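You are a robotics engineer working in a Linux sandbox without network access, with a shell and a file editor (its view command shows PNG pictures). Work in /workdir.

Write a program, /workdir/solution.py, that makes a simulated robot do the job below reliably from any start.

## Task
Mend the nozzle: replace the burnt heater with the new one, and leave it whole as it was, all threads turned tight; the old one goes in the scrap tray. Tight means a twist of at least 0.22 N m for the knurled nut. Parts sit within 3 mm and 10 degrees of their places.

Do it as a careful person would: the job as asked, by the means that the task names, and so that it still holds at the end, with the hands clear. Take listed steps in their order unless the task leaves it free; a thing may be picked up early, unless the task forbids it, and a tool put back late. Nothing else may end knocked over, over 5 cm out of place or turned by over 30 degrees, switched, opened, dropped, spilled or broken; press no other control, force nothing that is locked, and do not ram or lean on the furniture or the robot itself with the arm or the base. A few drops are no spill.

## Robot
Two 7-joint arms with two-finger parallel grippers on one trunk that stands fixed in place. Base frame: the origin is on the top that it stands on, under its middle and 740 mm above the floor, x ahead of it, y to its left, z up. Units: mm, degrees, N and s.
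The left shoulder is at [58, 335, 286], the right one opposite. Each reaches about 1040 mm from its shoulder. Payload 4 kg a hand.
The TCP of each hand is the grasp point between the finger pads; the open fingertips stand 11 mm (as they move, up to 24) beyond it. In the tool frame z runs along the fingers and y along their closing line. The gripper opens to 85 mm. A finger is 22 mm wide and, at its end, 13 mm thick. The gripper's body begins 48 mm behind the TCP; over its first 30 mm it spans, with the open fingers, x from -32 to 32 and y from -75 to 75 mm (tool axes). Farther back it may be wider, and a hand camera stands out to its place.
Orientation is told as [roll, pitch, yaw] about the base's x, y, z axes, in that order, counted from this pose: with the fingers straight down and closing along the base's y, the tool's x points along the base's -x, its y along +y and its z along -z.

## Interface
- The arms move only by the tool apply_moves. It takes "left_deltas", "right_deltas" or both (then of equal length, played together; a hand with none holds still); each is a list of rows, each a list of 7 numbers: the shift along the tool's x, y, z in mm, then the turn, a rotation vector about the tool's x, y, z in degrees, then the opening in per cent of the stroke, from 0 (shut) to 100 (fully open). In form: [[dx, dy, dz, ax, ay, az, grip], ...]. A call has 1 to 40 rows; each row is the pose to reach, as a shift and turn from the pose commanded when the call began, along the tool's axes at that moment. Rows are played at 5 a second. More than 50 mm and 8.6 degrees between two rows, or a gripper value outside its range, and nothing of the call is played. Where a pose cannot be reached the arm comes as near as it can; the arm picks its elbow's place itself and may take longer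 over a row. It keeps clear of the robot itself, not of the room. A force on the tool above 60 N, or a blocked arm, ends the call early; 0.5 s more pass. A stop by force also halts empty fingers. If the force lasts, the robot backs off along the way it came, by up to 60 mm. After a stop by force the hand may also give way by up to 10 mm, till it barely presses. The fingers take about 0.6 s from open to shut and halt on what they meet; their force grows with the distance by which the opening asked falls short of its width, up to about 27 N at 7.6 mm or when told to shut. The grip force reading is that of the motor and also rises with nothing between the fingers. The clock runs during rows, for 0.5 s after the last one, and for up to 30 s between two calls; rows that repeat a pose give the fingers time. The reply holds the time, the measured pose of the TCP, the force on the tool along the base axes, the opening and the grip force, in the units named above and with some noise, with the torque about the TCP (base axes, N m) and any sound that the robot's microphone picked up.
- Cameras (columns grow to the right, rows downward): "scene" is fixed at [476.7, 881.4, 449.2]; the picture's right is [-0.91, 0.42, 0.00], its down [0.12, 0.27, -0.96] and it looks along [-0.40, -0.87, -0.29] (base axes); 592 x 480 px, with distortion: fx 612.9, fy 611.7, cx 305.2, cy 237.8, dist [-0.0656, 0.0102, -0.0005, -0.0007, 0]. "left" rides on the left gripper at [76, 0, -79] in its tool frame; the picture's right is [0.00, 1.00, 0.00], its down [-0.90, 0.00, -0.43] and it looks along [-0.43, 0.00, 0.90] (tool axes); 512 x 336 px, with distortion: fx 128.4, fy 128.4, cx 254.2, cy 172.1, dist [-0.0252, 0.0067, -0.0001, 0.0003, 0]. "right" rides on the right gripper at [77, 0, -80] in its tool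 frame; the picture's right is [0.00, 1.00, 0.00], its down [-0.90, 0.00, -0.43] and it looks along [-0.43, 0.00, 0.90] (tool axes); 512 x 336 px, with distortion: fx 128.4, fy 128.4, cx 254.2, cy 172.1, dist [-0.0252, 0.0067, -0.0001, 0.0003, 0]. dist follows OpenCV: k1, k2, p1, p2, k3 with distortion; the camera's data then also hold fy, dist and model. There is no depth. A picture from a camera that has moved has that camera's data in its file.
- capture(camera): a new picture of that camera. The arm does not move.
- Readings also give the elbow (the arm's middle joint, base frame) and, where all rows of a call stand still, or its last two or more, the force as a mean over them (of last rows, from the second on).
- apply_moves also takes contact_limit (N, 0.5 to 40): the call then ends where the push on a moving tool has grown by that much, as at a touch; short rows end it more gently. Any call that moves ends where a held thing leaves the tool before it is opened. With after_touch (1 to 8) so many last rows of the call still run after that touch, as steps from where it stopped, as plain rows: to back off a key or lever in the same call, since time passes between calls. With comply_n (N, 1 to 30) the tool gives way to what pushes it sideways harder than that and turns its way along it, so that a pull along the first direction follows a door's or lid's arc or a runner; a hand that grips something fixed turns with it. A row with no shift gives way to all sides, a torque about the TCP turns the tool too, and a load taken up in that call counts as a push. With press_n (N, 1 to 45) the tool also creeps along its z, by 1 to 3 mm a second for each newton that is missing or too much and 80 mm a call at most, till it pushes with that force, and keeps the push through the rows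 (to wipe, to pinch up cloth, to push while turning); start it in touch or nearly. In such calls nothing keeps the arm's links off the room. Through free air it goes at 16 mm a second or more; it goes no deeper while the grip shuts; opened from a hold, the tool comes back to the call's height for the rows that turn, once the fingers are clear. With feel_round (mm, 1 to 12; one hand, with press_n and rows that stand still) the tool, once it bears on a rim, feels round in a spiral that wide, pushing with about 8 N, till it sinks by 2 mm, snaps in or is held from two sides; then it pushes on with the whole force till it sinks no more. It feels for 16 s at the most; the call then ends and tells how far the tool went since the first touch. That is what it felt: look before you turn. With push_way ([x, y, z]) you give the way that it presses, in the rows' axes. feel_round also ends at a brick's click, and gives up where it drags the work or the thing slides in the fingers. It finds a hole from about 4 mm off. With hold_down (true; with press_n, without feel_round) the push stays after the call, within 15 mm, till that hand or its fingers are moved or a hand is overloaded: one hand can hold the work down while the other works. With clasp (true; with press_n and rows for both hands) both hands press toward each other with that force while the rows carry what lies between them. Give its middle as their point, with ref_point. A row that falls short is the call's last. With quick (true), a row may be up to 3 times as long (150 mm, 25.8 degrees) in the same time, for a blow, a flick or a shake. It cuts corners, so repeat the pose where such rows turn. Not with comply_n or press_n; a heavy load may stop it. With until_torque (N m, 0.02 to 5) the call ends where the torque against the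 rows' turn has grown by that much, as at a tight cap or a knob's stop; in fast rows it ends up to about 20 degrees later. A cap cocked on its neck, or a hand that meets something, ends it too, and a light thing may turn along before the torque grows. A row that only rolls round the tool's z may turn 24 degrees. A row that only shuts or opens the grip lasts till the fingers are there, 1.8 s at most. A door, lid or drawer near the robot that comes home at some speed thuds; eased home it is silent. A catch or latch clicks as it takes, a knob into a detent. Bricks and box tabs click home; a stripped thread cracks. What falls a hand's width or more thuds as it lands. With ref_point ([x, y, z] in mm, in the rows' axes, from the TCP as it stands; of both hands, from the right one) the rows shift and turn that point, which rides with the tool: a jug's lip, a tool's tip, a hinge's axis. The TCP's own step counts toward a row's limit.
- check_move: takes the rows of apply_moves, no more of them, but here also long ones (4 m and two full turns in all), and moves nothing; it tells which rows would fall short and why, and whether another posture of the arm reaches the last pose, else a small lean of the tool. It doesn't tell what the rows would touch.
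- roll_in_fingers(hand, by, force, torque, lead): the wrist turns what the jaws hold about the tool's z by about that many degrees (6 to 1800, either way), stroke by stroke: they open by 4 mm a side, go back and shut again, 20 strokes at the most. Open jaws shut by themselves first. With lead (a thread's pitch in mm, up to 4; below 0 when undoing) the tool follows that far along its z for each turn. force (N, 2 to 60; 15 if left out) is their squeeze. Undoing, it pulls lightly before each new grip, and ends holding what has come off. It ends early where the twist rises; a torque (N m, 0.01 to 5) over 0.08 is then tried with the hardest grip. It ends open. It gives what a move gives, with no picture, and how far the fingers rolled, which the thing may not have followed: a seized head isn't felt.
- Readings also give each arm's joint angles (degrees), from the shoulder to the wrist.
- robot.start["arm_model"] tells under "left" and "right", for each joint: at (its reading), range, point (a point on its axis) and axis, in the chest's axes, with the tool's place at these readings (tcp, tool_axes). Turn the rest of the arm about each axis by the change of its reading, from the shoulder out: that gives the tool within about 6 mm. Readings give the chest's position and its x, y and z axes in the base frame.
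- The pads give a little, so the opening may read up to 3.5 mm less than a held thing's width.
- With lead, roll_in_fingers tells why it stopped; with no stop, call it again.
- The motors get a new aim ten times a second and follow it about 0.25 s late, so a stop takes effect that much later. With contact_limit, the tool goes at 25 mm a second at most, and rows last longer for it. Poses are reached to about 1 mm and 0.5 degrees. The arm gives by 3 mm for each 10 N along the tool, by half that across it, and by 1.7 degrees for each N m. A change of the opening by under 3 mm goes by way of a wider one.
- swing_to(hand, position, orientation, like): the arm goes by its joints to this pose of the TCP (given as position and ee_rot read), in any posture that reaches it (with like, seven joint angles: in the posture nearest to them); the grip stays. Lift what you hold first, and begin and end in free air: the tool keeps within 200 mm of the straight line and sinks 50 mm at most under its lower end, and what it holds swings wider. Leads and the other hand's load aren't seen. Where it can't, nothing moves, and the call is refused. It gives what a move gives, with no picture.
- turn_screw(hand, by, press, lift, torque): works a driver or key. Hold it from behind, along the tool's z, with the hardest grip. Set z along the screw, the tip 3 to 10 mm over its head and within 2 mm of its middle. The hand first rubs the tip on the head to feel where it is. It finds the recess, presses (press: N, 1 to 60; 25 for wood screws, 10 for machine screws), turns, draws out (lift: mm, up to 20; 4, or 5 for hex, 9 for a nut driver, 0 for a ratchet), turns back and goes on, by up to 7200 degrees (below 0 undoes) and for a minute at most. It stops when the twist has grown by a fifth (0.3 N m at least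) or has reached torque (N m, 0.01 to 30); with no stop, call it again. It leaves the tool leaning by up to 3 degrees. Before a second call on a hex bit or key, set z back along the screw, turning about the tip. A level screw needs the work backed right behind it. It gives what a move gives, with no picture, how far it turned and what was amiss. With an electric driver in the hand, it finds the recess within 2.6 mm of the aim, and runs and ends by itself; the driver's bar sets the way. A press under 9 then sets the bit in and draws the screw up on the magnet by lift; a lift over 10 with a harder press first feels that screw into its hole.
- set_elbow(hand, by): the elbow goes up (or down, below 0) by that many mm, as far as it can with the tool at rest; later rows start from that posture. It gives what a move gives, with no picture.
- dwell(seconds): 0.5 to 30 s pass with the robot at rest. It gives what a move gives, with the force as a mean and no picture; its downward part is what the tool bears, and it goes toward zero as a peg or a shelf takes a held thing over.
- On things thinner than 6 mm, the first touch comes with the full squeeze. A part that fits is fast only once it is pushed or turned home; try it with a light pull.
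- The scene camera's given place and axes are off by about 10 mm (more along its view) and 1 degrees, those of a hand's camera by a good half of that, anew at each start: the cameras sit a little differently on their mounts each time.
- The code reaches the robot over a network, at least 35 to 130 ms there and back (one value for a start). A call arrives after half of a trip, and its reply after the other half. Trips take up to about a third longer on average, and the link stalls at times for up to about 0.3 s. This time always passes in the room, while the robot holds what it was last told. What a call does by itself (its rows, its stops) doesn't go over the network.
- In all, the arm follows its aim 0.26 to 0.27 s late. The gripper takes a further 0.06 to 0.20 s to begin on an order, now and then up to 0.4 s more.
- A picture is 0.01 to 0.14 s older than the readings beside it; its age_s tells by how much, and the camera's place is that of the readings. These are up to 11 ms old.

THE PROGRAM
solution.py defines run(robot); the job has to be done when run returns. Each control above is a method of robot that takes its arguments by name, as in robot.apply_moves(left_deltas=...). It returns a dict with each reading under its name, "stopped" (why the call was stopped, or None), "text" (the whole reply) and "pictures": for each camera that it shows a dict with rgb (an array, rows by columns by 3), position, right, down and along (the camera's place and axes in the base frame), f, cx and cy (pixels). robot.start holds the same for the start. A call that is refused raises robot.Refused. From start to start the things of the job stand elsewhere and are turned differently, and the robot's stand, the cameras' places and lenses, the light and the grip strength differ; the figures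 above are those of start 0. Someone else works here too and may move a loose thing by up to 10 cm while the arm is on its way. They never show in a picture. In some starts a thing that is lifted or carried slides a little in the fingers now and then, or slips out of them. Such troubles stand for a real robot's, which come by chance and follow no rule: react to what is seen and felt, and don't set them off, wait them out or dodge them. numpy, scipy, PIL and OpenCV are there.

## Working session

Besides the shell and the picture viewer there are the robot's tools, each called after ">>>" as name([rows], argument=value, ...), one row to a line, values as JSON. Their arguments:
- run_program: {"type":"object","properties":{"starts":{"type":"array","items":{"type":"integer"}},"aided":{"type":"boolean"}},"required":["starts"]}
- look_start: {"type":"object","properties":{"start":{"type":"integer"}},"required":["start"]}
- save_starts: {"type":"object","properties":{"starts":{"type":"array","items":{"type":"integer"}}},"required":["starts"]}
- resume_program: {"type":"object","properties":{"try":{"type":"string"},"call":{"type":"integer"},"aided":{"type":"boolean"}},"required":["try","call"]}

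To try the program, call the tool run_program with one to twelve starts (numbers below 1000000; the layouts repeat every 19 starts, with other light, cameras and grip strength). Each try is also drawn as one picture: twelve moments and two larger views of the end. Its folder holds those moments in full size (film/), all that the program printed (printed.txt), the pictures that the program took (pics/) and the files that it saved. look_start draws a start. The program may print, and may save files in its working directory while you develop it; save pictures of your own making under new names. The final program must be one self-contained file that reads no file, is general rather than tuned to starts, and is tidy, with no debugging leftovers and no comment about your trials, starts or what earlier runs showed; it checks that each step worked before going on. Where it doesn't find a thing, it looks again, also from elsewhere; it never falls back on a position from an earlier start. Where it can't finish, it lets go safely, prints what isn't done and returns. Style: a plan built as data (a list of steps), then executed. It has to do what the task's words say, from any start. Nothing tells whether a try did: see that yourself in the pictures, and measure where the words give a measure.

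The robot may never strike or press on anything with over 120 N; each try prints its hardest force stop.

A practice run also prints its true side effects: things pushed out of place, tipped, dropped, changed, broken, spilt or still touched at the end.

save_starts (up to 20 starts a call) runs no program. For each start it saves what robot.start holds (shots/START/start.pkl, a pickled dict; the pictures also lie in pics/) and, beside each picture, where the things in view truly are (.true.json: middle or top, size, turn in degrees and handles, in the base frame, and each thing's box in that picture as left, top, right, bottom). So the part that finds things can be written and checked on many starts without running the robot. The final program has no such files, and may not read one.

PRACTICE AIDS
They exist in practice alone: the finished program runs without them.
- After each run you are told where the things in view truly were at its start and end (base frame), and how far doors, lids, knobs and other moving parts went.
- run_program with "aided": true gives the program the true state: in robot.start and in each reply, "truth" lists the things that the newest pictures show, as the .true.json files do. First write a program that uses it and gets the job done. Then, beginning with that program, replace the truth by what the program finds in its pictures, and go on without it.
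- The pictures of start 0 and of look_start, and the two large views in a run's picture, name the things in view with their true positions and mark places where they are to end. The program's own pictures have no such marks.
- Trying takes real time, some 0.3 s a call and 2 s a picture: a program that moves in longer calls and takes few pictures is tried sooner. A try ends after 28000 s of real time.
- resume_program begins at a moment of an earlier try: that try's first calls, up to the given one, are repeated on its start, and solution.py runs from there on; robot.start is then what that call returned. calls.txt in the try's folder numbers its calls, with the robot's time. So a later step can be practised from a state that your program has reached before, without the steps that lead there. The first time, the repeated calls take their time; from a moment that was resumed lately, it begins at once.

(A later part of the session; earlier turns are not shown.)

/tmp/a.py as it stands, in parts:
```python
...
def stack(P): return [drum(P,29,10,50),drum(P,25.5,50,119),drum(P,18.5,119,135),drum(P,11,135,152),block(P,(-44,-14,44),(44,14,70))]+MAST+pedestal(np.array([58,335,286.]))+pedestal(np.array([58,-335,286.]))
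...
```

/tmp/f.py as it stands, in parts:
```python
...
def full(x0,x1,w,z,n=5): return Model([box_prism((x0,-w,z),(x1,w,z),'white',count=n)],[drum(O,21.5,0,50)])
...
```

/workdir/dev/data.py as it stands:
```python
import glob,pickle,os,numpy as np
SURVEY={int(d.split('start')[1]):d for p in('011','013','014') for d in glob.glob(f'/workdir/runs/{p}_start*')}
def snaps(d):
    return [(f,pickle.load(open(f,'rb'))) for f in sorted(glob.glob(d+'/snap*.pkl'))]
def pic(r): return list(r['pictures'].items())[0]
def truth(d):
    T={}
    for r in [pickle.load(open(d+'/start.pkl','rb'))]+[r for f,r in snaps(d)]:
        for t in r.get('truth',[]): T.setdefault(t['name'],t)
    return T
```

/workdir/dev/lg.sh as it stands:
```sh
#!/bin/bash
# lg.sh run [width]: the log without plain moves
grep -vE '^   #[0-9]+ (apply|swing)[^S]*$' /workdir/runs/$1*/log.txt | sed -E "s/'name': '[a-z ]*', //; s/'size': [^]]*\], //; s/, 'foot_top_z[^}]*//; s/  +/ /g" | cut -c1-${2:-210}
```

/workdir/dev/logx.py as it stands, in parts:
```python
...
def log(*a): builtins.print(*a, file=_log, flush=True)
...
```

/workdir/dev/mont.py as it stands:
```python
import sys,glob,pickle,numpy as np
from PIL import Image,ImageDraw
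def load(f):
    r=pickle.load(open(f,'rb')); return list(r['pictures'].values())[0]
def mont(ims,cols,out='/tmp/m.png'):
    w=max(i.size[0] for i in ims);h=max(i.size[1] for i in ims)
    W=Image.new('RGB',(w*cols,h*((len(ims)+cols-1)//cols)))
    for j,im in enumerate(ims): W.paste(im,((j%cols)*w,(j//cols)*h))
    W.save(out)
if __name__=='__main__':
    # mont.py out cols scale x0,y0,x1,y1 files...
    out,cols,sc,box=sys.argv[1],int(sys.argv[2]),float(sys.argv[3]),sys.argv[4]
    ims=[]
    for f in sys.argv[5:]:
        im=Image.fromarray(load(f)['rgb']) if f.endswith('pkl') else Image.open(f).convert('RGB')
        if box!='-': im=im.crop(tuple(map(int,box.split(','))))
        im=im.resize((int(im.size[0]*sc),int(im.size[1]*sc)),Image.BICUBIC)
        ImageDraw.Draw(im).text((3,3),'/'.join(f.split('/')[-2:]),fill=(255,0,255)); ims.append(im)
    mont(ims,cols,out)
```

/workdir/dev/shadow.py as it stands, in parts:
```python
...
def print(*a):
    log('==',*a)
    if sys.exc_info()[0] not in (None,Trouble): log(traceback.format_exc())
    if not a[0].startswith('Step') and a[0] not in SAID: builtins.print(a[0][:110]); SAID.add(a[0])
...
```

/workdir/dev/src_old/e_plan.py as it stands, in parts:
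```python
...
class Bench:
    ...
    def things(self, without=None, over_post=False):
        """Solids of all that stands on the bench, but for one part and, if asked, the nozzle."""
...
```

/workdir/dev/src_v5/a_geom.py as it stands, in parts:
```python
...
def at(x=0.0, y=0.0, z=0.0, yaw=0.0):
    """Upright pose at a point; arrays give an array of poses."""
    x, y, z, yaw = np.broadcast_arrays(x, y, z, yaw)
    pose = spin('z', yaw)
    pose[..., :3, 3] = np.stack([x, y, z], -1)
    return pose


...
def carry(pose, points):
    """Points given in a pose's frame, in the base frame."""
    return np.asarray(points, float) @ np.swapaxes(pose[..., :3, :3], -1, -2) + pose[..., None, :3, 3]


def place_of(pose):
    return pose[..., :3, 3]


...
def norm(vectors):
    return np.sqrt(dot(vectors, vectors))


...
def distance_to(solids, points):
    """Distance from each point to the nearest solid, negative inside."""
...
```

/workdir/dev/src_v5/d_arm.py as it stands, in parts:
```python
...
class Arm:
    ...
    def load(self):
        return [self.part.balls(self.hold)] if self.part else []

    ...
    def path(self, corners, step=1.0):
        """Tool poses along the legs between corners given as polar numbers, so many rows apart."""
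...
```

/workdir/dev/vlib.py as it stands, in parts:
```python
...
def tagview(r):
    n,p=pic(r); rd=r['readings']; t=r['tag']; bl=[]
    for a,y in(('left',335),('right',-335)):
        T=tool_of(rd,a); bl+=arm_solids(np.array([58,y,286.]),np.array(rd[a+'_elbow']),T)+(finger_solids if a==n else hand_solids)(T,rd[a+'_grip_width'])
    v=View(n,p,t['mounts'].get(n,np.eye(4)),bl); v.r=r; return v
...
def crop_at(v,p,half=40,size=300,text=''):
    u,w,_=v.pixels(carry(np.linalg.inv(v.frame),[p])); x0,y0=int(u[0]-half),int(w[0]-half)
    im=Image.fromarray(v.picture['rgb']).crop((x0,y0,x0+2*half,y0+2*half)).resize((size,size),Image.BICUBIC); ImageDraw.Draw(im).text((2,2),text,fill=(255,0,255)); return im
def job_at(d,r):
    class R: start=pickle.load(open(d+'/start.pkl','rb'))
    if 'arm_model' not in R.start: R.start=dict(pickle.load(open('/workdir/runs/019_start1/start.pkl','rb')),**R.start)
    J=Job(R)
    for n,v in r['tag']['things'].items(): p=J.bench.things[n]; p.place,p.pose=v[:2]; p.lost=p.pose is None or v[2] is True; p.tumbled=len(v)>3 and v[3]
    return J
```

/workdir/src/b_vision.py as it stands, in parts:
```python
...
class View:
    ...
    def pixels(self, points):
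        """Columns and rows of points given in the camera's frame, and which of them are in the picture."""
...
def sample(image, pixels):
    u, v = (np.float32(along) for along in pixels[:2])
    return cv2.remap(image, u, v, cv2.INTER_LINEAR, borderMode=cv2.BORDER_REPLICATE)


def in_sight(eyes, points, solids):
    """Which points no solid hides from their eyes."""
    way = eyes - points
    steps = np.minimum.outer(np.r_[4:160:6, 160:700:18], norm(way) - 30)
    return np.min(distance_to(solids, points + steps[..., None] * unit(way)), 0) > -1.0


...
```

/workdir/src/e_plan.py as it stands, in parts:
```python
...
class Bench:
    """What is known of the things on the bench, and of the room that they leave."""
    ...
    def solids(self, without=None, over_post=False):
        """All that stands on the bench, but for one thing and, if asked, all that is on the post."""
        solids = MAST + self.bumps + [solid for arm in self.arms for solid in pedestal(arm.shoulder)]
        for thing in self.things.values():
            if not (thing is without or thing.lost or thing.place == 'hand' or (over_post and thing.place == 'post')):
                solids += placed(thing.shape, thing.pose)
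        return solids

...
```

```bash
cd /workdir; bash dev/lg.sh 036 200 | grep -v "== Step" | sed "s/{'head pan.*//" | uniq | head -150
```

```text
 #148 snap000_left
lying_guard 0.19 mid [-76.6 -54.9 26. ] axis [0.82, -0.57, 0.0] 1.5s
locate guard lost hand glimpse=[120.1 -99.2 79.4] [0.18, 0.2, 0.21, 0.43] 2.6s
 #151 snap001_left
lying_guard 0.14 mid [221.8 115.4 26. ] axis [0.57, 0.82, 0.0] 1.8s
locate guard at [120.1 -99.2 50. ] err [-1.9 0.8 0. ] yaw -0.4 tilt 0.0/0 post glimpse=[120.1 -99.2 79.4] [0.21, 0.35, 0.39, 0.5] 3.7s
next_move left post score 25 put [120.1 -99.2 109. 110.2 0. ] 0.0s
CHAOS drop guard [ 175.7 -368.3 153. 19. 50. ]
== Trouble: chaos drop of the guard.
 #166 snap002_left
lying_guard 0.51 mid [ 189.7 -396.2 26. ] axis [0.89, 0.45, 0.0] 1.4s
locate guard lost hand glimpse=[ 189.7 -396.2 26. ] [0.28, 0.2, 0.2] 2.3s
 #169 snap003_left
lying_guard 0.26 mid [ 190.9 -395.9 26. ] axis [0.88, 0.48, 0.0] 1.6s
locate guard lost hand glimpse=None [0.25, 0.2, 0.2] 3.4s
 #172 snap004_left
lying_guard 0.23 mid [ 190.3 -396.1 26. ] axis [0.88, 0.47, 0.0] 2.0s
locate guard lost hand glimpse=None [0.22, 0.23, 0.22] 4.7s
 #175 snap005_left
lying_guard 0.22 mid [ 189.9 -395.4 26. ] axis [0.88, 0.47, 0.0] 2.4s
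locate guard lost hand glimpse=None [0.23, 0.2, 0.18] 5.5s
 #178 snap006_left
lying_guard 0.25 mid [ 189.9 -395.5 26. ] axis [0.88, 0.47, 0.0] 2.9s
locate guard lost hand glimpse=None [0.22, 0.21, 0.17] 6.3s
 #179 check (row 31: the arm would meet the other arm; short by 6.0 mm and 7.0 deg
 #182 snap007_left
lying_guard 0.08 mid [ -52.5 -495. 26. ] axis [-0.31, -0.95, 0.0] 2.6s
locate guard lost hand glimpse=None [0.15, 0.12, 0.12] 6.5s
 #189 snap008_right
lying_guard 0.19 mid [ 179. -773.8 26. ] axis [0.04, -1.0, 0.0] 2.5s
locate guard lost hand glimpse=None [0.19, 0.13, 0.09] 7.0s
 #195 set_e l t486/163 p[84.7 -169.3 259.2] r[0.2 -0.1 -40.0] F[0.7 0.0 -0.4] T-0.03 w65.2 q[72 31 -25 78 13 75 122] 
 #196 snap009_left
lying_guard 0.13 mid [ 92.1 -21.1 26. ] axis [-0.15, 0.99, 0.0] 2.4s
locate guard lost hand glimpse=None [0.15, 0.14, 0.18] 7.1s
 #202 snap010_right
lying_guard 0.32 mid [ 190.3 -396. 26. ] axis [0.89, 0.46, 0.0] 2.6s
locate guard lost hand glimpse=None [0.07, 0.09, 0.08] 8.0s
 #208 snap011_left
lying_guard 0.22 mid [ 186.1 -403. 26. ] axis [-0.49, 0.87, 0.0] 2.5s
locate guard lost hand glimpse=None [0.17, 0.17, 0.17] 7.6s
 #214 snap012_right
== Trouble: the guard is nowhere to be seen.
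lying_guard 0.15 mid [ 192.4 -405.4 26. ] axis [0.52, 0.86, 0.0] 3.0s
locate guard lost hand glimpse=None [0.23, 0.22, 0.18] 8.8s
 #220 snap013_left
lying_guard 0.21 mid [ 313.6 -598. 26. ] axis [-0.31, -0.95, 0.0] 2.6s
locate guard lost hand glimpse=None [0.23, 0.23, 0.22] 9.1s
 #223 snap014_left
lying_guard 0.19 mid [ 190. -396.8 26. ] axis [0.87, 0.49, 0.0] 2.5s
locate guard lost hand glimpse=None [0.23, 0.23, 0.22] 9.2s
 #226 snap015_left
lying_guard 0.22 mid [ 190.1 -396.6 26. ] axis [0.87, 0.49, 0.0] 2.6s
locate guard lost hand glimpse=None [0.23, 0.23, 0.22] 9.5s
 #229 snap016_left
lying_guard 0.31 mid [ 189.9 -396.7 26. ] axis [0.86, 0.5, 0.0] 2.5s
locate guard lost hand glimpse=None [0.23, 0.22, 0.22] 9.2s
 #232 snap017_left
lying_guard 0.06 mid [ 133.4 -220.5 26. ] axis [0.8, 0.6, 0.0] 2.6s
locate guard lost hand glimpse=None [0.09, 0.09, 0.09] 10.0s
 #235 snap018_left
lying_guard 0.44 mid [ 190. -397.4 26. ] axis [0.86, 0.51, 0.0] 3.2s
locate guard lost hand glimpse=[ 190. -397.4 26. ] [0.23, 0.22, 0.11] 10.8s
 #238 snap019_left
lying_guard 0.60 mid [ 190.9 -397.2 26. ] axis [0.83, 0.56, 0.0] 2.5s
locate guard lost hand glimpse=[ 190.9 -397.2 26. ] [0.23, 0.23, 0.2] 10.0s
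 #241 snap020_left
lying_guard 0.48 mid [ 189. -397. 26.] axis [0.89, 0.46, 0.0] 2.5s
locate guard FALLEN mid=[ 189. -397. 26.] axis=[0.89, 0.46, 0.0] truth={'centre': [189.0, -397.0, 25.0], 'yaw': -62.0, 'tilt': 90} bench glimpse=[ 189. -397. 26.] [0.22, 0.23, 0.23] 9.9s
next_move left bench score 12 put [ 193.1 -235.4 36.9 160. 30. ] 3.0s
 #244 snap021_left
confirm True guard FALLEN mid=[ 188.7 -396.3 26. ] axis=[0.88, 0.47, 0.0] truth={'centre': [189.0, -397.0, 25.0], 'yaw': -62.0, 'tilt': 90} moved [-0.1 0.3 0. ] [0.37] 0.1s
 #251 snap022_left
check_hold guard FALLEN mid=[ 215.6 -242.6 95. ] axis=[-0.94, 0.34, 0.0] truth={'centre': [215.0, -242.0, 94.0], 'yaw': 70.0, 'tilt': 90} change [ 0. 0. -0. -0. 0. 0.] [0.4, 0.42] 1.2s
 #253 apply l t739/492 p[193.5 -235.7 37.0] r[0.1 30.1 160.1] F[0.1 -0.2 -0.4] T0.02 w50.3 q[104 51 20 93 26 30 -94] STOP 19: touch 
lower guard above 0.3 6.5s
 #255 snap023_left
lying_guard 0.77 mid [ 185.7 -261.7 26. ] axis [0.89, -0.46, 0.0] 1.1s
locate guard lost bench glimpse=[ 185.7 -261.7 26. ] [0.33, 0.25, 0.23] 2.0s
 #258 snap024_left
lying_guard 0.45 mid [ 193.2 -233.7 26. ] axis [0.99, -0.12, 0.0] 1.8s
locate guard FALLEN mid=[ 193.2 -233.7 26. ] axis=[0.99, -0.12, 0.0] truth={'centre': [215.0, -244.0, 25.0], 'yaw': 70.0, 'tilt': 90} bench glimpse=[ 193.2 -233.7 26. ] [0.23, 0.21, 0.19] 3.6s
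next_move left bench score 18 put [132.7 21.3 54.6 160. -0. ] 3.5s
 #261 snap025_left
confirm True guard FALLEN mid=[ 198.8 -239.3 26. ] axis=[1.0, -0.04, 0.0] truth={'centre': [215.0, -244.0, 25.0], 'yaw': 70.0, 'tilt': 90} moved [ 5.4 -7.7 0. ] [0.26] 0.1s
== Trouble: the guard has shifted.
next_move left bench score 17 put [132.7 21.3 54.6 160. -0. ] 3.6s
 #264 snap026_left
confirm True guard FALLEN mid=[ 209.5 -240. 26. ] axis=[1.0, -0.01, 0.0] truth={'centre': [215.0, -244.0, 25.0], 'yaw': 70.0, 'tilt': 90} moved [10.6 -1.5 0. ] [0.35] 0.2s
== Trouble: the guard has shifted.
 #268 snap027_scene
lying_guard 0.45 mid [ 217.5 -246.5 26. ] axis [-0.95, 0.32, 0.0] 1.3s
locate guard lost bench glimpse=[ 217.5 -246.5 26. ] [0.31, 0.28, 0.27] 2.2s
 #272 snap028_left
lying_guard 0.38 mid [ 206.8 -222.5 26. ] axis [0.71, -0.71, 0.0] 1.8s
locate guard lost bench glimpse=None [0.27, 0.26, 0.27] 3.8s
 #275 snap029_left
lying_guard 0.32 mid [ 206.4 -223.8 26. ] axis [0.72, -0.7, 0.0] 2.0s
locate guard lost bench glimpse=None [0.24, 0.24, 0.23] 4.8s
 #279 snap030_left
lying_guard 0.25 mid [ 206.1 -224.1 26. ] axis [0.72, -0.7, 0.0] 2.7s
locate guard lost bench glimpse=None [0.26, 0.25, 0.23] 6.0s
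 #282 snap031_left
lying_guard 0.21 mid [ 219.6 -228.5 26. ] axis [-0.25, 0.97, 0.0] 3.4s
locate guard lost bench glimpse=None [0.24, 0.24, 0.0] 6.8s
 #285 set_e l t853/637 p[-18.5 -144.5 260.1] r[0.0 0.2 -30.2] F[0.0 -0.3 0.6] T0.01 w65.2 q[86 27 -20 82 9 73 103] 
 #286 snap032_left
lying_guard 0.19 mid [65.6 35.9 26. ] axis [-0.97, -0.23, 0.0] 2.9s
locate guard lost bench glimpse=None [0.2, 0.2, 0.21] 8.2s
 #289 snap033_left
lying_guard 0.13 mid [ 251.3 -242.6 26. ] axis [0.66, -0.75, 0.0] 3.1s
locate guard lost bench glimpse=None [0.21, 0.18, 0.21] 9.5s
 #292 snap034_left
lying_guard 0.18 mid [ 232.2 -242.1 26. ] axis [0.95, 0.3, 0.0] 3.0s
locate guard lost bench glimpse=None [0.21, 0.21, 0.18] 9.4s
 #298 snap035_right
lying_guard 0.13 mid [ 225.2 -248.4 26. ] axis [0.73, 0.69, 0.0] 2.8s
locate guard lost bench glimpse=None [0.19, 0.19, 0.11] 9.2s
 #304 snap036_left
lying_guard 0.22 mid [ 215.3 -242. 26. ] axis [0.95, -0.32, 0.0] 3.0s
locate guard lost bench glimpse=None [0.23, 0.28, 0.19] 9.1s
 #310 snap037_right
== Trouble: the guard is nowhere to be seen.
lying_guard 0.25 mid [ 216.3 -242.5 26. ] axis [-0.95, 0.32, 0.0] 3.3s
locate guard lost bench glimpse=None [0.21, 0.23, 0.19] 10.3s
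 #316 snap038_left
lying_guard 0.46 mid [ 202.2 -230.4 26. ] axis [0.81, -0.58, 0.0] 3.1s
locate guard FALLEN mid=[ 202.2 -230.4 26. ] axis=[0.81, -0.58, 0.0] truth={'centre': [215.0, -244.0, 25.0], 'yaw': 70.0, 'tilt': 90} bench glimpse=[ 202.2 -230.4 26. ] [0.21, 0.23, 0.24] 10.8s
next_move left bench score 17 put [132.7 21.3 54.6 160. -0. ] 3.8s
 #319 snap039_left
confirm True guard FALLEN mid=[ 208.2 -230.6 26. ] axis=[0.82, -0.57, 0.0] truth={'centre': [215.0, -244.0, 25.0], 'yaw': 70.0, 'tilt': 90} moved [ 5.9 -0.4 0. ] [0.32] 0.2s
 #321 apply l t1004/833 p[210.2 -231.2 64.0] r[-0.6 0.1 55.1] F[-0.5 0.6 2.8] T0.04 w74.4 q[84 51 18 76 -16 55 62] STOP 15: touch 
 #323 snap040_left
== Trouble: the fingers missed the guard.
lying_guard 0.73 mid [ 215.1 -241.8 26. ] axis [-0.96, 0.28, 0.0] 1.5s
locate guard lost bench glimpse=[ 215.1 -241.8 26. ] [0.31, 0.27, 0.3] 2.5s
 #326 snap041_left
lying_guard 0.70 mid [ 185.8 -261.4 26. ] axis [0.93, -0.38, 0.0] 1.7s
locate guard FALLEN mid=[ 185.8 -261.4 26. ] axis=[0.93, -0.38, 0.0] truth={'centre': [215.0, -244.0, 25.0], 'yaw': 70.0, 'tilt': 90} bench glimpse=[ 185.8 -261.4 26. ] [0.25, 0.24, 0.25] 3.6s
next_move left bench score 13 put [ -3.5 -174.1 38.6 -30. -0. ] 3.6s
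 #329 snap042_left
confirm False guard FALLEN mid=[ 185.8 -261.4 26. ] axis=[0.93, -0.38, 0.0] truth={'centre': [215.0, -244.0, 25.0], 'yaw': 70.0, 'tilt': 90} moved [0. 0. 0.] [0.18] 0.2s
== Trouble: the guard is not where it was.
lying_guard 0.69 mid [ 173.5 -194.4 26. ] axis [0.92, -0.38, 0.0] 1.4s
locate guard lost bench glimpse=[ 173.5 -194.4 26. ] [0.21, 0.19, 0.22] 2.6s
 #332 snap043_left
lying_guard 0.35 mid [ 199. -238.4 26. ] axis [-0.49, 0.87, 0.0] 1.8s
locate guard lost bench glimpse=None [0.23, 0.22, 0.24] 3.8s
 #335 snap044_left
lying_guard 0.34 mid [ 206.1 -224.6 26. ] axis [0.73, -0.69, 0.0] 2.3s
```

```bash
cd /workdir && export OMP_NUM_THREADS=1; bash dev/lg.sh 036 220 | grep -v "== Step" | sed "s/{'head pan.*//" | uniq | tail -n +150 | grep -v "snap\|^lying\|locate guard lost" | head -70; cat > dev/t.py <<'EOF'
exec(open('/workdir/dev/vlib.py').read())
import glob
d='/workdir/runs/036_start205'
fs=sorted(glob.glob(d+'/snap*.pkl')); ims=[]
for i in (2,3,4,5,10,16,18,19,20,21,23,24,25,26,28,29,30,38,39,40,41,42,43,44):
    r=pickle.load(open(fs[i],'rb')); v=tagview(r); c=np.array(r['known']['heat guard']['centre']); dist=norm(place_of(v.frame)-c)
    ims.append(crop_at(v,c,int(128*60/dist)+4,250,f'{i} d{dist:.0f}'))
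W=Image.new('RGB',(250*6,250*4))
for k,im in enumerate(ims): W.paste(im,(k%6*250,k//6*250))
W.save('/tmp/m.png')
EOF
python dev/t.py
```

```text
 #359 check (row 19: joint 1 at its end (1 is at the shoulder); short by 14.0 mm a
 #360 check (row 20: joint 1 at its end (1 is at the shoulder); short by 20.0 mm a
 #361 check (row 20: joint 1 at its end (1 is at the shoulder); short by 43.0 mm a
 #362 check (row 21: joint 1 at its end (1 is at the shoulder); short by 49.0 mm a
 #363 check (row 20: joint 1 at its end (1 is at the shoulder); short by 55.0 mm a
 #364 check (row 20: joint 1 at its end (1 is at the shoulder); short by 13.0 mm a
 #365 check (row 17: joint 1 at its end (1 is at the shoulder); short by 20.0 mm a
 #366 check (row 19: joint 1 at its end (1 is at the shoulder); short by 32.0 mm a
 #367 check (row 17: joint 1 at its end (1 is at the shoulder); short by 40.0 mm a
 #368 check (row 20: joint 1 at its end (1 is at the shoulder); short by 59.0 mm a
 #369 check (row 19: joint 1 at its end (1 is at the shoulder); short by 6.0 mm an
 #370 check (row 19: joint 1 at its end (1 is at the shoulder); short by 24.0 mm a
 #371 check (row 21: joint 1, 6 at its end (1 is at the shoulder); short by 42.0 m
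 #372 check (row 23: joint 1 at its end (1 is at the shoulder); short by 36.0 mm a
 #373 check (row 19: joint 1 at its end (1 is at the shoulder); short by 28.0 mm a
 #374 check (row 17: joint 1 at its end (1 is at the shoulder); short by 6.0 mm an
 #375 check (row 20: joint 1 at its end (1 is at the shoulder); short by 33.0 mm a
 #376 check (row 18: joint 1 at its end (1 is at the shoulder); short by 32.0 mm a
 #377 check (row 17: joint 1 at its end (1 is at the shoulder); short by 23.0 mm a
 #378 check (row 21: joint 1 at its end (1 is at the shoulder); short by 55.0 mm a
 #379 check (row 18: joint 1, 6 at its end (1 is at the shoulder); short by 56.0 m
 #380 check (row 20: joint 1 at its end (1 is at the shoulder); short by 27.0 mm a
 #381 check (row 20: joint 1 at its end (1 is at the shoulder); short by 39.0 mm a
 #382 check (row 19: joint 1 at its end (1 is at the shoulder); short by 8.0 mm an
== Trouble: the left arm did not get there: there is no clear way.
 #384 check (row 19: joint 1 at its end (1 is at the shoulder); short by 13.0 mm a
 #385 check (row 21: joint 1 at its end (1 is at the shoulder); short by 27.0 mm a
 #386 check (row 21: joint 1 at its end (1 is at the shoulder); short by 19.0 mm a
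 #387 check (row 25: joint 1 at its end (1 is at the shoulder); short by 14.0 mm a
== Trouble: the left arm did not get there: the arm fell short.
 #391 check (row 1: joint 1 at its end (1 is at the shoulder); short by 26.0 mm an
 #392 check (row 1: joint 1 at its end (1 is at the shoulder); short by 26.0 mm an
 #393 check (row 1: joint 1 at its end (1 is at the shoulder); short by 22.0 mm an
 #394 check (row 1: joint 1 at its end (1 is at the shoulder); short by 26.0 mm an
 #395 check (row 1: joint 1 at its end (1 is at the shoulder); short by 28.0 mm an
 #396 check (row 1: joint 1 at its end (1 is at the shoulder); short by 25.0 mm an
 #397 check (row 1: joint 1 at its end (1 is at the shoulder); short by 19.0 mm an
 #398 check (row 1: joint 1 at its end (1 is at the shoulder); short by 19.0 mm an
 #399 check (row 1: joint 1 at its end (1 is at the shoulder); short by 11.0 mm an
 #400 check (row 1: joint 1 at its end (1 is at the shoulder); short by 22.0 mm an
 #401 check (row 1: joint 1 at its end (1 is at the shoulder); short by 26.0 mm an
 #402 check (row 1: joint 1 at its end (1 is at the shoulder); short by 27.0 mm an
 #403 check (row 1: joint 1 at its end (1 is at the shoulder); short by 19.0 mm an
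 #404 check (row 1: joint 1 at its end (1 is at the shoulder); short by 19.0 mm an
 #405 check (row 1: joint 1 at its end (1 is at the shoulder); short by 24.0 mm an
 #406 check (row 1: joint 1 at its end (1 is at the shoulder); short by 23.0 mm an
 #407 check (row 1: joint 1 at its end (1 is at the shoulder); short by 27.0 mm an
 #408 check (row 1: joint 1 at its end (1 is at the shoulder); short by 23.0 mm an
 #409 check (row 3: joint 1 at its end (1 is at the shoulder); short by 6.0 mm and
 #410 check (row 1: joint 1 at its end (1 is at the shoulder); short by 26.0 mm an
 #411 check (row 1: joint 1 at its end (1 is at the shoulder); short by 24.0 mm an
 #412 check (row 11: joint 1 at its end (1 is at the shoulder); short by 27.0 mm a
 #413 check (row 1: joint 1 at its end (1 is at the shoulder); short by 24.0 mm an
 #414 check (row 4: joint 1 at its end (1 is at the shoulder); short by 9.0 mm and
== Trouble: the left arm did not get there: there is no clear way.
 #415 check (row 1: joint 1 at its end (1 is at the shoulder); short by 22.0 mm an
 #416 check (row 1: joint 1 at its end (1 is at the shoulder); short by 18.0 mm an
 #417 check (row 1: joint 1 at its end (1 is at the shoulder); short by 27.0 mm an
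 #418 check (row 1: joint 1 at its end (1 is at the shoulder); short by 25.0 mm an
 #419 check (row 1: joint 1 at its end (1 is at the shoulder); short by 24.0 mm an
 #420 check (row 1: joint 1 at its end (1 is at the shoulder); short by 19.0 mm an
 #421 check (row 1: joint 1 at its end (1 is at the shoulder); short by 5.0 mm and
 #422 check (row 1: joint 1 at its end (1 is at the shoulder); short by 5.0 mm and
 #423 check (row 1: joint 1 at its end (1 is at the shoulder); short by 12.0 mm an
 #424 check (row 1: joint 1 at its end (1 is at the shoulder); short by 12.0 mm an
 #425 check (row 2: joint 1 at its end (1 is at the shoulder); short by 8.0 mm and
 #426 check (row 17: joint 1 at its end (1 is at the shoulder); short by 15.0 mm a
 #427 check (row 1: joint 1 at its end (1 is at the shoulder); short by 18.0 mm an
 #428 check (row 1: joint 1 at its end (1 is at the shoulder); short by 18.0 mm an
 #429 check (row 1: joint 1 at its end (1 is at the shoulder); short by 17.0 mm an
```

View /tmp/m.png

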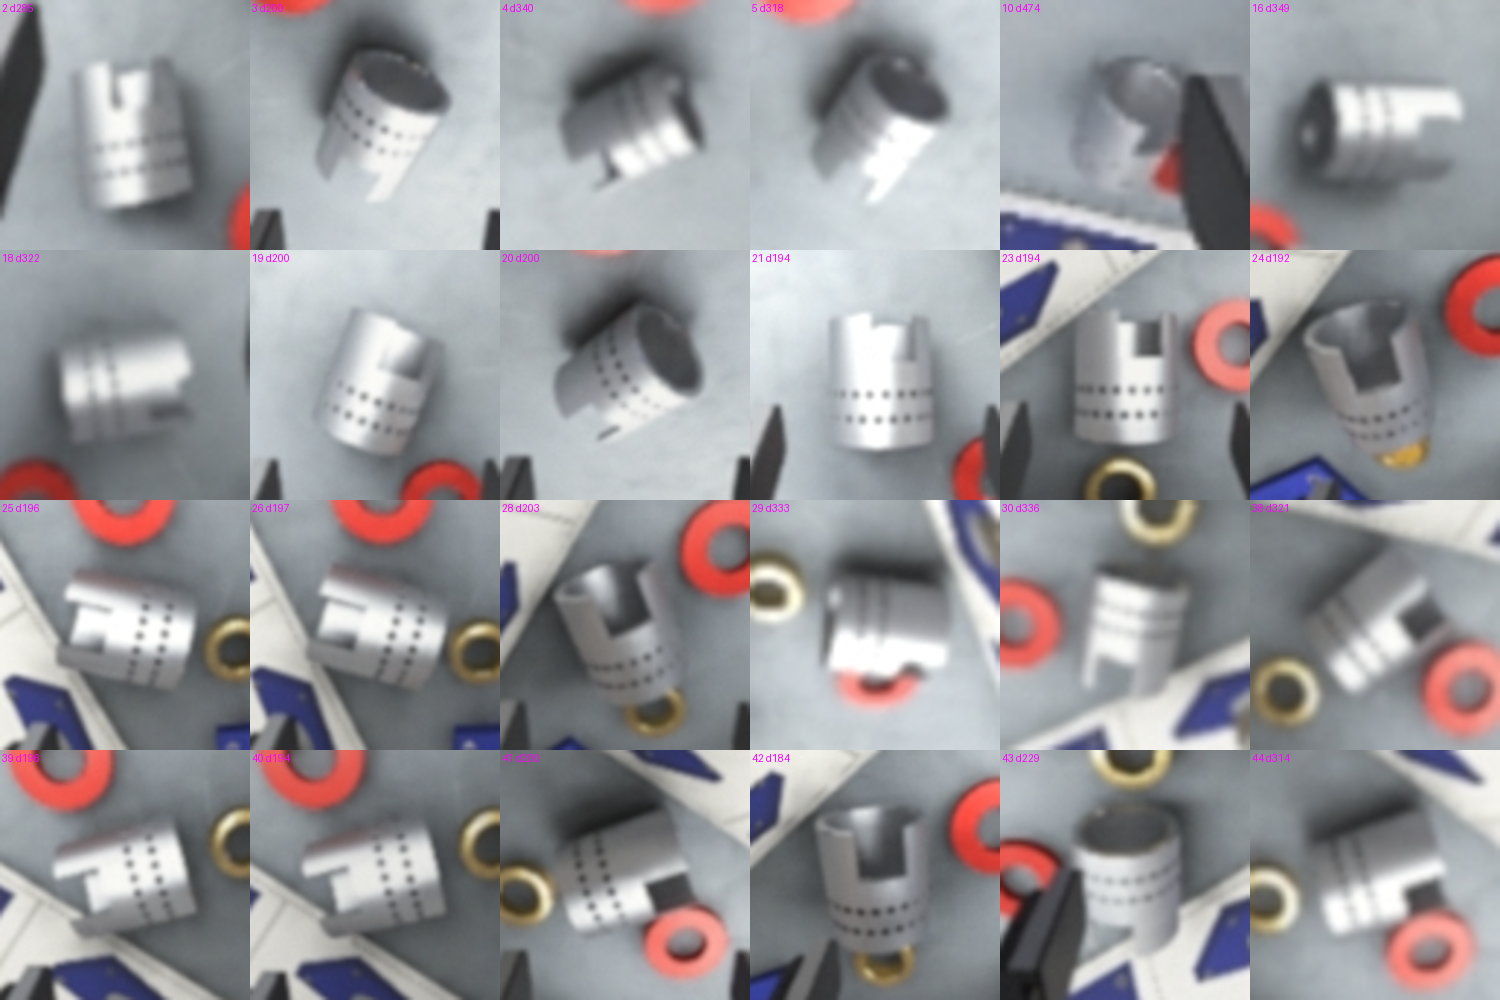

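```bash
cd /workdir && export OMP_NUM_THREADS=1
cat > dev/tube.py <<'EOF'
exec(open('/workdir/dev/vlib.py').read())
import glob
def cases():
    out=[]
    for d in sorted(glob.glob('/workdir/runs/*')):
        if not os.path.exists(d+'/log.txt') or int(os.path.basename(d)[:3])<29: continue
        if 'lying_guard' not in open(d+'/log.txt').read() and not d.endswith('029_start205'): continue
        for f in sorted(glob.glob(d+'/snap*.pkl')):
            r=pickle.load(open(f,'rb')); t=r['known'].get('heat guard')
            if t and 'centre' in t and 70<t.get('tilt',0)<110 and t['centre'][2]<45 and 'scene' not in f and any(x['name']=='heat guard' and 'centre' in x for x in r.get('truth',[])): out.append((d,f,r,t))
    return out
def feats(view,frame,us,vs,r=26.):
    _,ey,ez=place_of(np.linalg.inv(frame)@view.frame)
    toward=np.arctan2(ey-vs,ez-r)[:,None]; side=np.arccos(r/np.hypot(ey-vs,ez-r))[:,None]
    ang=toward+side*np.r_[np.linspace(-.6,.6,15),-1,-1,1,1]; rad=r+np.r_[np.zeros(15),-2,2,-2,2]
    sec=np.stack([0*ang,vs[:,None]+rad*np.sin(ang),r+rad*np.cos(ang)],-1)
    T=np.linalg.inv(view.frame)@frame
    P=(carry(T,sec.reshape(-1,3))[:,None]+us[:,None]*T[:3,0]).astype(np.float32)
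    px=view.pixels(P); L=sample(view.maps['dark'],px).reshape(len(vs),19,-1)/2
    return L,px[2].reshape(len(vs),19,-1).all(1)
if __name__=='__main__':
    C=cases(); print(len(C))
    for d,f,r,t in C[::3]:
        v=tagview(r); c=np.array(t['centre']); 
        best=None
        for yaw in (t['yaw']+90,):
            L,ok=feats(v,at(*c[:2],0,yaw),np.arange(-40,41,2.),np.array([0.]))
            M=L[0,:15].mean(0); print(f[14:],int(norm(place_of(v.frame)-c)),' '.join('%3d'%x for x in (M-M[20])*100))
EOF
python dev/tube.py
```

```text
159
029_start205/snap024_left.pkl 351  69  72  68  50  28  12   6   4   5   7  11  12   7   3   3   6   9   7   3   0   0   0   0   0   1   1   1   0   0   0   0   0   0   1   5   9  12  13  13  12  11
029_start205/snap027_left.pkl 351  60  64  68  71  56  23   4   0   0   1   8  18  12   2   0   4  15  15   4   0   0   0   0   1   1   2   3   3   4   4   4   5   6   7  13  25  30  28  26  25  23
029_start205/snap030_left.pkl 421 -18 -14 -11  -9  -7  -5  -2   0   2   4   5   5   6   7  10  13  14  12   8   4   0  -4  -8 -12 -16 -20 -24 -28 -31 -33 -34 -34 -34 -33 -32 -30 -29 -29 -29 -30 -31
029_start205/snap033_left.pkl 344   6   8   9   7   6   6   6   5   4   3   3   1   1   2   4   5   5   4   5   2   0   1   1  -1  -4 -11 -18 -23 -29 -34 -37 -40 -42 -44 -44 -44 -44 -44 -44 -44 -44
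029_start205/snap036_left.pkl 338  25  29  31  31  24  12   3   0  -1   0   2   6   6   2   0   0   5   7   4   1   0   0   0   1   1   2   2   3   3   4   4   3   3   4   6  12  18  21  21  20  19
029_start205/snap039_left.pkl 449  -2   0   1   3   5   7  10  12  15  18  22  26  31  35  37  34  22  11   4   1   0  -1  -4  -6  -8 -11 -12 -14 -16 -17 -18 -19 -20 -20 -15  -3  14  28  30  25  20
029_start205/snap042_left.pkl 370  67  68  68  66  51  27  12   7   5   5  10  16  12   5   4   6  12  14   6   0   0   0   0   0  -1  -2  -3  -2  -2  -2  -2  -2  -3  -4   0   8  14  13  11   9   8
029_start205/snap045_left.pkl 498  56  53  42  25  10   4   3   3   3   5   8   5   1   0   2   7   8   3   0   0   0   0   2   6  12  21  29  36  42  43  43  42  41  40  39  39  38  37  35  34  34
029_start205/snap048_left.pkl 347  51  61  68  63  30   6   2   0   0  -1   3   8   2   0  -1   0   7   5   0   0   0   0   0   0  -1  -1  -1  -2  -2  -1  -1   0  -2  -4  -3  -2  -2  -3  -4  -5  -6
029_start205/snap051_left.pkl 468 -30 -31 -36 -47 -59 -70 -76 -78 -76 -71 -64 -55 -45 -32 -21 -10  -3   0   1   1   0  -2  -4  -5  -6  -7  -8  -8  -8  -9  -9 -10 -11 -11 -12 -13 -13 -13 -14 -14 -15
029_start205/snap054_left.pkl 353   0   0   0   1   0   0  -1  -2  -3  -1   0   2   2   1   0   0   2   4   3   1   0   0   0   0   0   0   0   1   2   3   3   4   5   7   9  18  33  53  69  78  80
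029_start205/snap057_left.pkl 365   0   0   0   0   0   0   0   0   0   0   0   0   0   0   0   0   0   0   0   0   0   0   0   0   0   0   0   0   0   0   0   0   0   0   0   0   0   0   0   0   0
029_start205/snap060_left.pkl 469 -28 -28 -33 -43 -54 -64 -70 -72 -71 -66 -59 -51 -40 -29 -18  -9  -2   1   2   1   0  -1  -3  -5  -5  -6  -7  -8  -8  -9  -9 -10 -10 -10 -10 -11 -11 -12 -12 -13 -13
029_start205/snap063_left.pkl 341  10  13  12  10   8   8   8   7   6   6   5   4   3   4   6   6   6   5   5   2   0   0   0  -1  -2  -5 -10 -15 -18 -20 -21 -22 -23 -23 -23 -23 -23 -23 -23 -23 -23
029_start205/snap066_left.pkl 334  38  44  47  44  30  13   2  -2  -3  -1   2   6   4   0  -1   0   6   7   4   1   0   0   0   1   2   2   3   3   4   4   4   4   4   6   8  12  14  15  14  13  13
029_start205/snap069_left.pkl 332  16  16  15  14  13  11  11  11  11  10  10   8   7   6   5   5   4   2   1   0   0   0  -2  -3  -5  -6  -7  -8 -10 -11 -13 -15 -16 -17 -18 -18 -18 -18 -18 -19 -19
029_start205/snap072_left.pkl 467 -27 -29 -36 -48 -61 -70 -76 -77 -76 -71 -63 -55 -45 -34 -22 -11  -3   0   2   1   0  -2  -5  -6  -8  -8  -8  -9  -9  -9  -9 -10 -10 -10 -11 -12 -12 -13 -14 -14 -14
029_start205/snap075_left.pkl 522 -25 -18 -13 -22 -47 -65 -71 -73 -73 -70 -56 -36 -21  -9   2   8   8   7   5   2   0  -1  -2  -3  -4  -4  -4  -4  -4  -4  -5  -6  -6  -6  -6  -7  -7  -8  -8  -9  -8
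029_start205/snap078_left.pkl 311  53  51  55  59  44   9   0   0  -1  -1   8  16   2  -1  -1   2  16   9   0   0   0   0   0   1   2   2   2   2   2   3   3   3   4   5  10  15  14  13  12  11  10
029_start205/snap081_left.pkl 416  61  62  57  42  22   6   0  -3  -2   0   2   3   0  -1  -1   1   4   3   1   0   0   1   2   5   7   8   9   9  10  10  10  10   9   9   9   8   7   6   4   2   1
029_start205/snap084_left.pkl 377   4   4   4   4   3   1   0   0   0   0   1   2   2   2   1   2   3   4   3   1   0   0   0   0   0   0   0   0   0   0   1   1   1   2   6  14  26  42  56  66  72
029_start205/snap087_left.pkl 400   0   0   0   0   0   0   0   0   0   0   0   0   0   0   0   0   0   0   0   0   0   0   0   0   0   0   0   0  -1  -1  -2  -3  -4  -5  -7  -8  -9 -10 -10  -9  -9
029_start205/snap090_left.pkl 302  68  66  60  44  25  12   7   5   4   5  10  13   8   3   2   5  10   8   3   0   0   0   0   0   0   0   0   0   1   2   2   2   2   4   9  13  16  16  15  15  14
029_start205/snap093_left.pkl 344   8  10   9   7   6   6   6   5   4   4   3   2   2   3   4   4   4   3   4   2   0  -1   0   0  -1  -4  -6 -10 -12 -16 -18 -18 -17 -17 -17 -17 -17 -17 -17 -17 -17
034_start205/snap003_left.pkl 391 -20 -21 -22 -22 -23 -24 -24 -24 -23 -23 -22 -20 -19 -17 -16 -15 -13 -11  -8  -4   0   4   8  10  12  12  12  12  11  11  11  11  12  13  13  14  14  14  14  13  12
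034_start205/snap006_left.pkl 190   5   4  -2  -5  -1   0   2   4   6   2  -7  -8  -4  -4  -4  -4  -5  -1   8   7   0  -4  -5   2  12   7   0  -4  -5  -6  -3   5  20  35  47  46  43  42  44  46  47
034_start205/snap009_left.pkl 311 -10 -10 -10 -11 -11 -10  -8  -7  -6  -6  -6  -5  -5  -5  -5  -5  -4  -3  -2  -1   0   1   2   3   5   8  11  15  22  32  40  50  56  61  64  64  63  61  60  60  60
034_start205/snap012_right.pkl 166 -10 -10 -10  -9  -9  -9  -9 -10 -13 -15 -15 -15 -15 -14 -11  -7  -2   0   0   4   0  -4   0   8  19  32  32  28  28  26  28  32  35  34  29  30  32  34  35  36  36
036_start205/snap002_left.pkl 284  -1   0   0   0   0   1   3   5   4   0  -4  -4  -3  -1   0   0   0   0   0   0   0   0   3   9  11   4   1   2   7  14  10   4   3   4   6  17  45  58  54  46  39
036_start205/snap005_left.pkl 318 -11 -11 -11 -10  -9  -8  -6  -3  -2  -1  -1   0   0   0   0   0   0   0   0   0   0   0   2   3   4   2   0   0   2   4   3   1   0   0   1   6  22  44  64  75  77
036_start205/snap008_right.pkl 399 -41 -40 -39 -38 -36 -38 -42 -44 -43 -41 -37 -32 -32 -39 -43 -44 -43 -41 -34 -19   0  16  22  20  13   5  -2  -8 -11 -13 -20 -28 -33 -35 -35 -28 -17 -12 -11 -12 -15
036_start205/snap011_left.pkl 352  -4  -4  -3  -2  -2  -1   1   4   5   6   7   8  10  13  15  14  10   3   0   0   0   0   0   5   9   3   0   0   3   9   7   2   1   1   2  11  36  55  48  40  36
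036_start205/snap014_left.pkl 320  -1  -1   0   0   0   0   1   2   4   5   5   3   0  -1  -1  -2  -2   0   0   0   0   0   2   5   5   3   1   2   4   6   4   1   0   1   5  17  33  41  41  37  32
036_start205/snap017_left.pkl 388 -16 -16 -15 -15 -13  -7   4  11  15  21  31  39  41  41  42  36  18   3   0   0   0   0   3  12  12   2   0   0   8  18   8   0   0   1   1   7  22  16  10   6   2
036_start205/snap020_left.pkl 199 -15 -15 -15 -15 -15 -12  -7  -1   1   2   3   4   4   4   4   4   3   2   1   0   0   0   2   7  11   6   1   0   4  11  11   3   0   0   0   0  12  38  63  72  74
036_start205/snap024_left.pkl 192  38  40  39  28  22  23  27  29  30  31  31  30  28  24  15   4  -1  -2  -1  -1   0   5  14  12   4   1   3   9  11   6   2   1   1   2   5   6   6   5   6   7   7
036_start205/snap028_left.pkl 202  11  14  21  20  11  12  17  21  23  26  30  34  37  39  31  11   0  -2  -1   0   0   3  13  16   9   6   7  14  21  16   9   8   8  10  19  32  40  43  45  45  41
036_start205/snap031_left.pkl 369  27  30  32  32  33  32  32  32  32  33  34  34  34  32  27  17   8   2   0   0   0   1   4   6   7   5   3   4   6   8   7   6   5   5   6   9  15  22  28  33  36
036_start205/snap034_left.pkl 430  52  44  38  34  30  27  23  20  16  14  12  10   9   8   8   6   4   2   0   0   0   2   4   6   5   2   1   3   5   6   4   1   0   1   7  17  34  52  67  74  75
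036_start205/snap037_right.pkl 488 -48 -45 -42 -39 -35 -32 -28 -24 -20 -15  -9  -2   2   6   7   6   5   5   4   3   0  -6 -14 -27 -51 -76 -100 -118 -122 -124 -123 -122 -121 -120 -118 -117 -115 -113 -112 -111 -111
036_start205/snap040_left.pkl 193   3   5   7  10  13  14  16  21  25  27  27  17   5   3   3   4   2   0   0   0   0   0   3  17  13   2   1   2  13  23   9   3   3   4   6  32  69  71  67  64  64
036_start205/snap043_left.pkl 228   1   0  -3  -5  -7  -7  -4   0   2   4   6   8  10  12  13  12   8   3   0   0   0   0   3   9   8   2   0   0   6  10   5  -2  -4  -5  -3   7  33  63  79  84  84
036_start205/snap046_left.pkl 307   0   1   4   6   9  12  16  18  18  18  19  19  20  20  21  17   8   2   0   0   0   1   7  13   7   0   0   2  12  13   3   0   0   0   6  37  79  93  89  82  72
036_start205/snap049_left.pkl 465  -8  -6  -3  -2  -1   0   2   3   4   5   5   6   7   7   7   5   3   0   0   0   0   2   6   8   7   5   4   7  11  16  17  20  23  28  32  39  47  55  61  65  68
036_start205/snap053_left.pkl 253   5   8  11  13  16  19  22  24  26  26  27  27  28  29  28  17   5   0   0   0   0   1   7  12   8   3   3   8  16  16   9   7   7   9  15  27  36  38  36  28  20
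036_start205/snap056_left.pkl 189  16  17  23  26  17  10  13  17  20  24  28  32  34  34  26   9  -2  -3  -1   0   0   1   9  11   2   0   1   6  13  10   4   3   3   5  15  32  40  40  37  36  35
036_start205/snap060_left.pkl 198  26  17  11   7   3   1  -2  -4  -1   0   0   0   1   2   3   4   5   1  -1   0   0   0   1   5  15  11   2   1   3  14  20   7   4   4   5   8  30  62  67  69  73
036_start205/snap064_left.pkl 200  -6  -7  -6  -7  -7  -2   9  21  17  11  11  12  12  15  17  17   6  -1  -1  -1   0   0   4  20  19   6   3   4  15  25  12   5   6   6   8  23  45  47  44  42  38
036_start205/snap067_left.pkl 232  12   8   6   5   4   4   7  10  11  13  14   7   5   6   7   9  10   3   0   0   0   0   0   9  10   0  -2  -2   2  13   2  -3  -5  -6  -7   8  63  89  88  77  67
036_start205/snap070_left.pkl 177   1   1   9  15   8   9  14  15  18  20  22  23  25  26  23  11   1   0   0   0   0   2  14  16   4   0   1   8  19  12   4   3   4   5  16  31  35  35  36  38  39
036_start205/snap073_left.pkl 327  12  11  10   9   8   7   5   5   7  10  13  15  16  17  19  18  12   4   0   0   0   0   2   8  10   6   3   3   8  12  11   6   4   3   6  16  37  54  56  50  44
036_start205/snap076_left.pkl 467  90  90  89  88  87  86  83  80  77  74  72  71  70  69  69  66  57  43  25  10   0  -2  -3   0  -1  -3  -4  -3  -1  -1  -3  -6  -7  -5  -2   1   4   6   5   3   1
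036_start205/snap079_left.pkl 188 -15  -3  14  10   6   7  16  21  23  26  27  28  28  29  30  25   9   0   0   0   0   0   4  17  15   2   0   1  10  19   9   1   1   1   1   5  10  10   9   8   7
```

```bash
cd /workdir && export OMP_NUM_THREADS=1; cat > dev/t.py <<'EOF'
exec(open('/workdir/dev/tube.py').read().split("if __name__")[0])
C=cases(); mode=int(sys.argv[1]); C=C[mode::2]
st=1.45; us=np.arange(-200,200,st); vs=np.arange(-200,201,5.)
out=[]
for d,f,r,t in C:
    v=tagview(r); c=np.array(t['centre']); J=job_at(d,r); g=J.bench.things['guard']; sol=J.bench.solids(g); eye=place_of(v.frame)
    if norm(eye-c)>420 or not in_sight(eye,np.array([c+(0,0,22)]),sol+v.blockers)[0]: continue
    ctr=np.r_[c[:2]+np.random.default_rng(len(f)).uniform(-40,40,2),0]
    F=[];pos=[]
    for yaw in range(0,180,10):
        fr=at(*ctr,yaw); L,ok=feats(v,fr,us,vs)
        G=carry(fr,np.stack(np.broadcast_arrays(us[None,::8],vs[::2,None],45.),-1).reshape(-1,3))
        free=(distance_to(sol,G*(1,1,.5))>18)&in_sight(eye,G,sol+v.blockers)
        free=cv2.resize(np.float32(free).reshape(len(vs[::2]),-1),(len(us),len(vs)))>.5
        M=L[:,:15].reshape(len(vs),3,5,-1).mean(2)
        bump=M-np.maximum(np.roll(M,4,-1),np.roll(M,-4,-1))
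        bump2=M-(np.roll(M,4,-1)+np.roll(M,-4,-1))/2-np.abs(np.roll(M,4,-1)-np.roll(M,-4,-1))*0.8
        e=np.abs(np.roll(L[:,:15],2,-1)-np.roll(L[:,:15],-2,-1)); e=(e/(e+.15)).mean(1)
        fl=np.abs(L[:,[15,17]]-L[:,[16,18]]); fl=fl/(fl+.15); fl=[cv2.blur(np.ascontiguousarray(fl[:,k]),(31,1)) for k in(0,1)]
        for s in(1,-1):
            sh=lambda a,z:np.roll(a,-s*int(round((z-30)/st)),-1)
            b=np.minimum(sh(bump,35.5),sh(bump,47)); b2=np.minimum(sh(bump2,35.5),sh(bump2,47))
            ft=np.stack([b.min(1),np.median(b,1),b.mean(1),b2.min(1),np.median(b2,1),sh(e,59),sh(e,1),np.minimum(*fl),np.maximum(*fl),np.maximum(sh(e,28),sh(e,41))],-1)
            keep=free&ok&(b.mean(1)>0.008); keep[:,:24]=keep[:,-24:]=False
            iv,iu=np.nonzero(keep); P=carry(fr,np.c_[us[iu],vs[iv],0*iu]); 
            F.append(ft[keep]); pos.append(np.c_[P[:,:2],np.full(len(P),yaw+180*(s<0))])
    out.append((f,c,t['yaw'],norm(eye-c),np.vstack(F).astype(np.float32),np.vstack(pos).astype(np.float32)))
pickle.dump(out,open(f'/tmp/tube{mode}.pkl','wb')); print(len(out))
EOF
(time python dev/t.py 0) > /tmp/a0 2>&1 & (time python dev/t.py 1) > /tmp/a1 2>&1; wait; cat /tmp/a0 /tmp/a1
```

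```text
60

real	2m20.962s
user	1m48.519s
sys	0m31.364s
54

real	2m7.739s
user	1m38.301s
sys	0m27.747s
```

```bash
cd /workdir && export OMP_NUM_THREADS=1; cat > dev/t.py <<'EOF'
import pickle,numpy as np
D=sorted(pickle.load(open('/tmp/tube0.pkl','rb'))+pickle.load(open('/tmp/tube1.pkl','rb')),key=lambda x:x[0])
R=lambda v,a,b:np.clip((v-a)/(b-a),0,1)
S={'bmin':lambda f:f[:,0],'bmed':lambda f:f[:,1],'b2min':lambda f:f[:,3],
 'A':lambda f:np.sqrt(R(f[:,0]+f[:,1],0,.16))*np.sqrt(R(f[:,5],.05,.6)*R(f[:,7]+f[:,8],0.1,1.1))*R(f[:,9],.5,.2),
 'B':lambda f:np.sqrt(R(f[:,3]+f[:,4],0,.14))*np.sqrt(R(f[:,5]+f[:,6],.05,1.)*R(f[:,7]+f[:,8],0.1,1.1))*R(f[:,9],.5,.2),
 'C':lambda f:np.sqrt(R(f[:,3],0,.07))*np.sqrt(R(f[:,5]+f[:,6],.05,1.)*R(2*f[:,7]+f[:,8],0.1,1.4))*R(f[:,9],.5,.2)}
tot={k:0 for k in S}
for f,c,yaw,dist,F,P in D:
    near=(np.hypot(*(P[:,:2]-c[:2]).T)<12)&(np.abs((P[:,2]-yaw)%180-90)<16); far=np.hypot(*(P[:,:2]-c[:2]).T)>35
    s=f'{f[14:17]} {f[-14:-4]:12s} {dist:3.0f} '
    for k,fn in S.items():
        v=fn(F); a,b=v[near].max(initial=0),v[far].max(initial=0); tot[k]+=a>b
        if k in 'bmin A C': s+=f' {k} {a:.2f}/{b:.2f}'
    v=S['C'](F); k=np.argmax(v*~far); 
    if dist<300 or hash(f)%3==0: print(s,'err',(P[k,:2]-c[:2]).round(),(P[k,2]-yaw)%180-90,(F[k]*100).round().astype(int))
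print(tot,len(D))
EOF
python dev/t.py
```

```text
029 ap024_left   351  bmin 0.00/0.03 A 0.31/0.06 C 0.00/0.00 err [  1. -16.] 11.0 [-6  0  1 -9 -1 58 20 23 23 23]
029 ap031_left   304  bmin 0.01/0.00 A 0.38/0.02 C 0.00/0.00 err [ -2. -11.] 11.0 [-2 -2  2 -4 -4 41 22 30 34 26]
029 ap032_left   393  bmin 0.00/0.00 A 0.29/0.02 C 0.00/0.00 err [ -2. -11.] 11.0 [-1  5  4 -2  4 42 36  6 42 18]
029 ap033_left   344  bmin 0.00/0.00 A 0.00/0.00 C 0.00/0.00 err [ 139. -258.] 81.0 [-1  0  2 -2 -1 14 43  6 28 12]
029 ap036_left   339  bmin 0.00/0.01 A 0.19/0.18 C 0.00/0.00 err [ 157. -154.] 31.0 [-2  3  2 -9 -4 38 22 14 17 20]Traceback (most recent call last):
  File "/workdir/dev/t.py", line 15, in <module>
    v=S['C'](F); k=np.argmax(v*~far);
                   ~~~~~~~~~^^^^^^^^
    return _wrapfunc(a, 'argmax', axis=axis, out=out, **kwds)
    return bound(*args, **kwds)
ValueError: attempt to get argmax of an empty sequence
```

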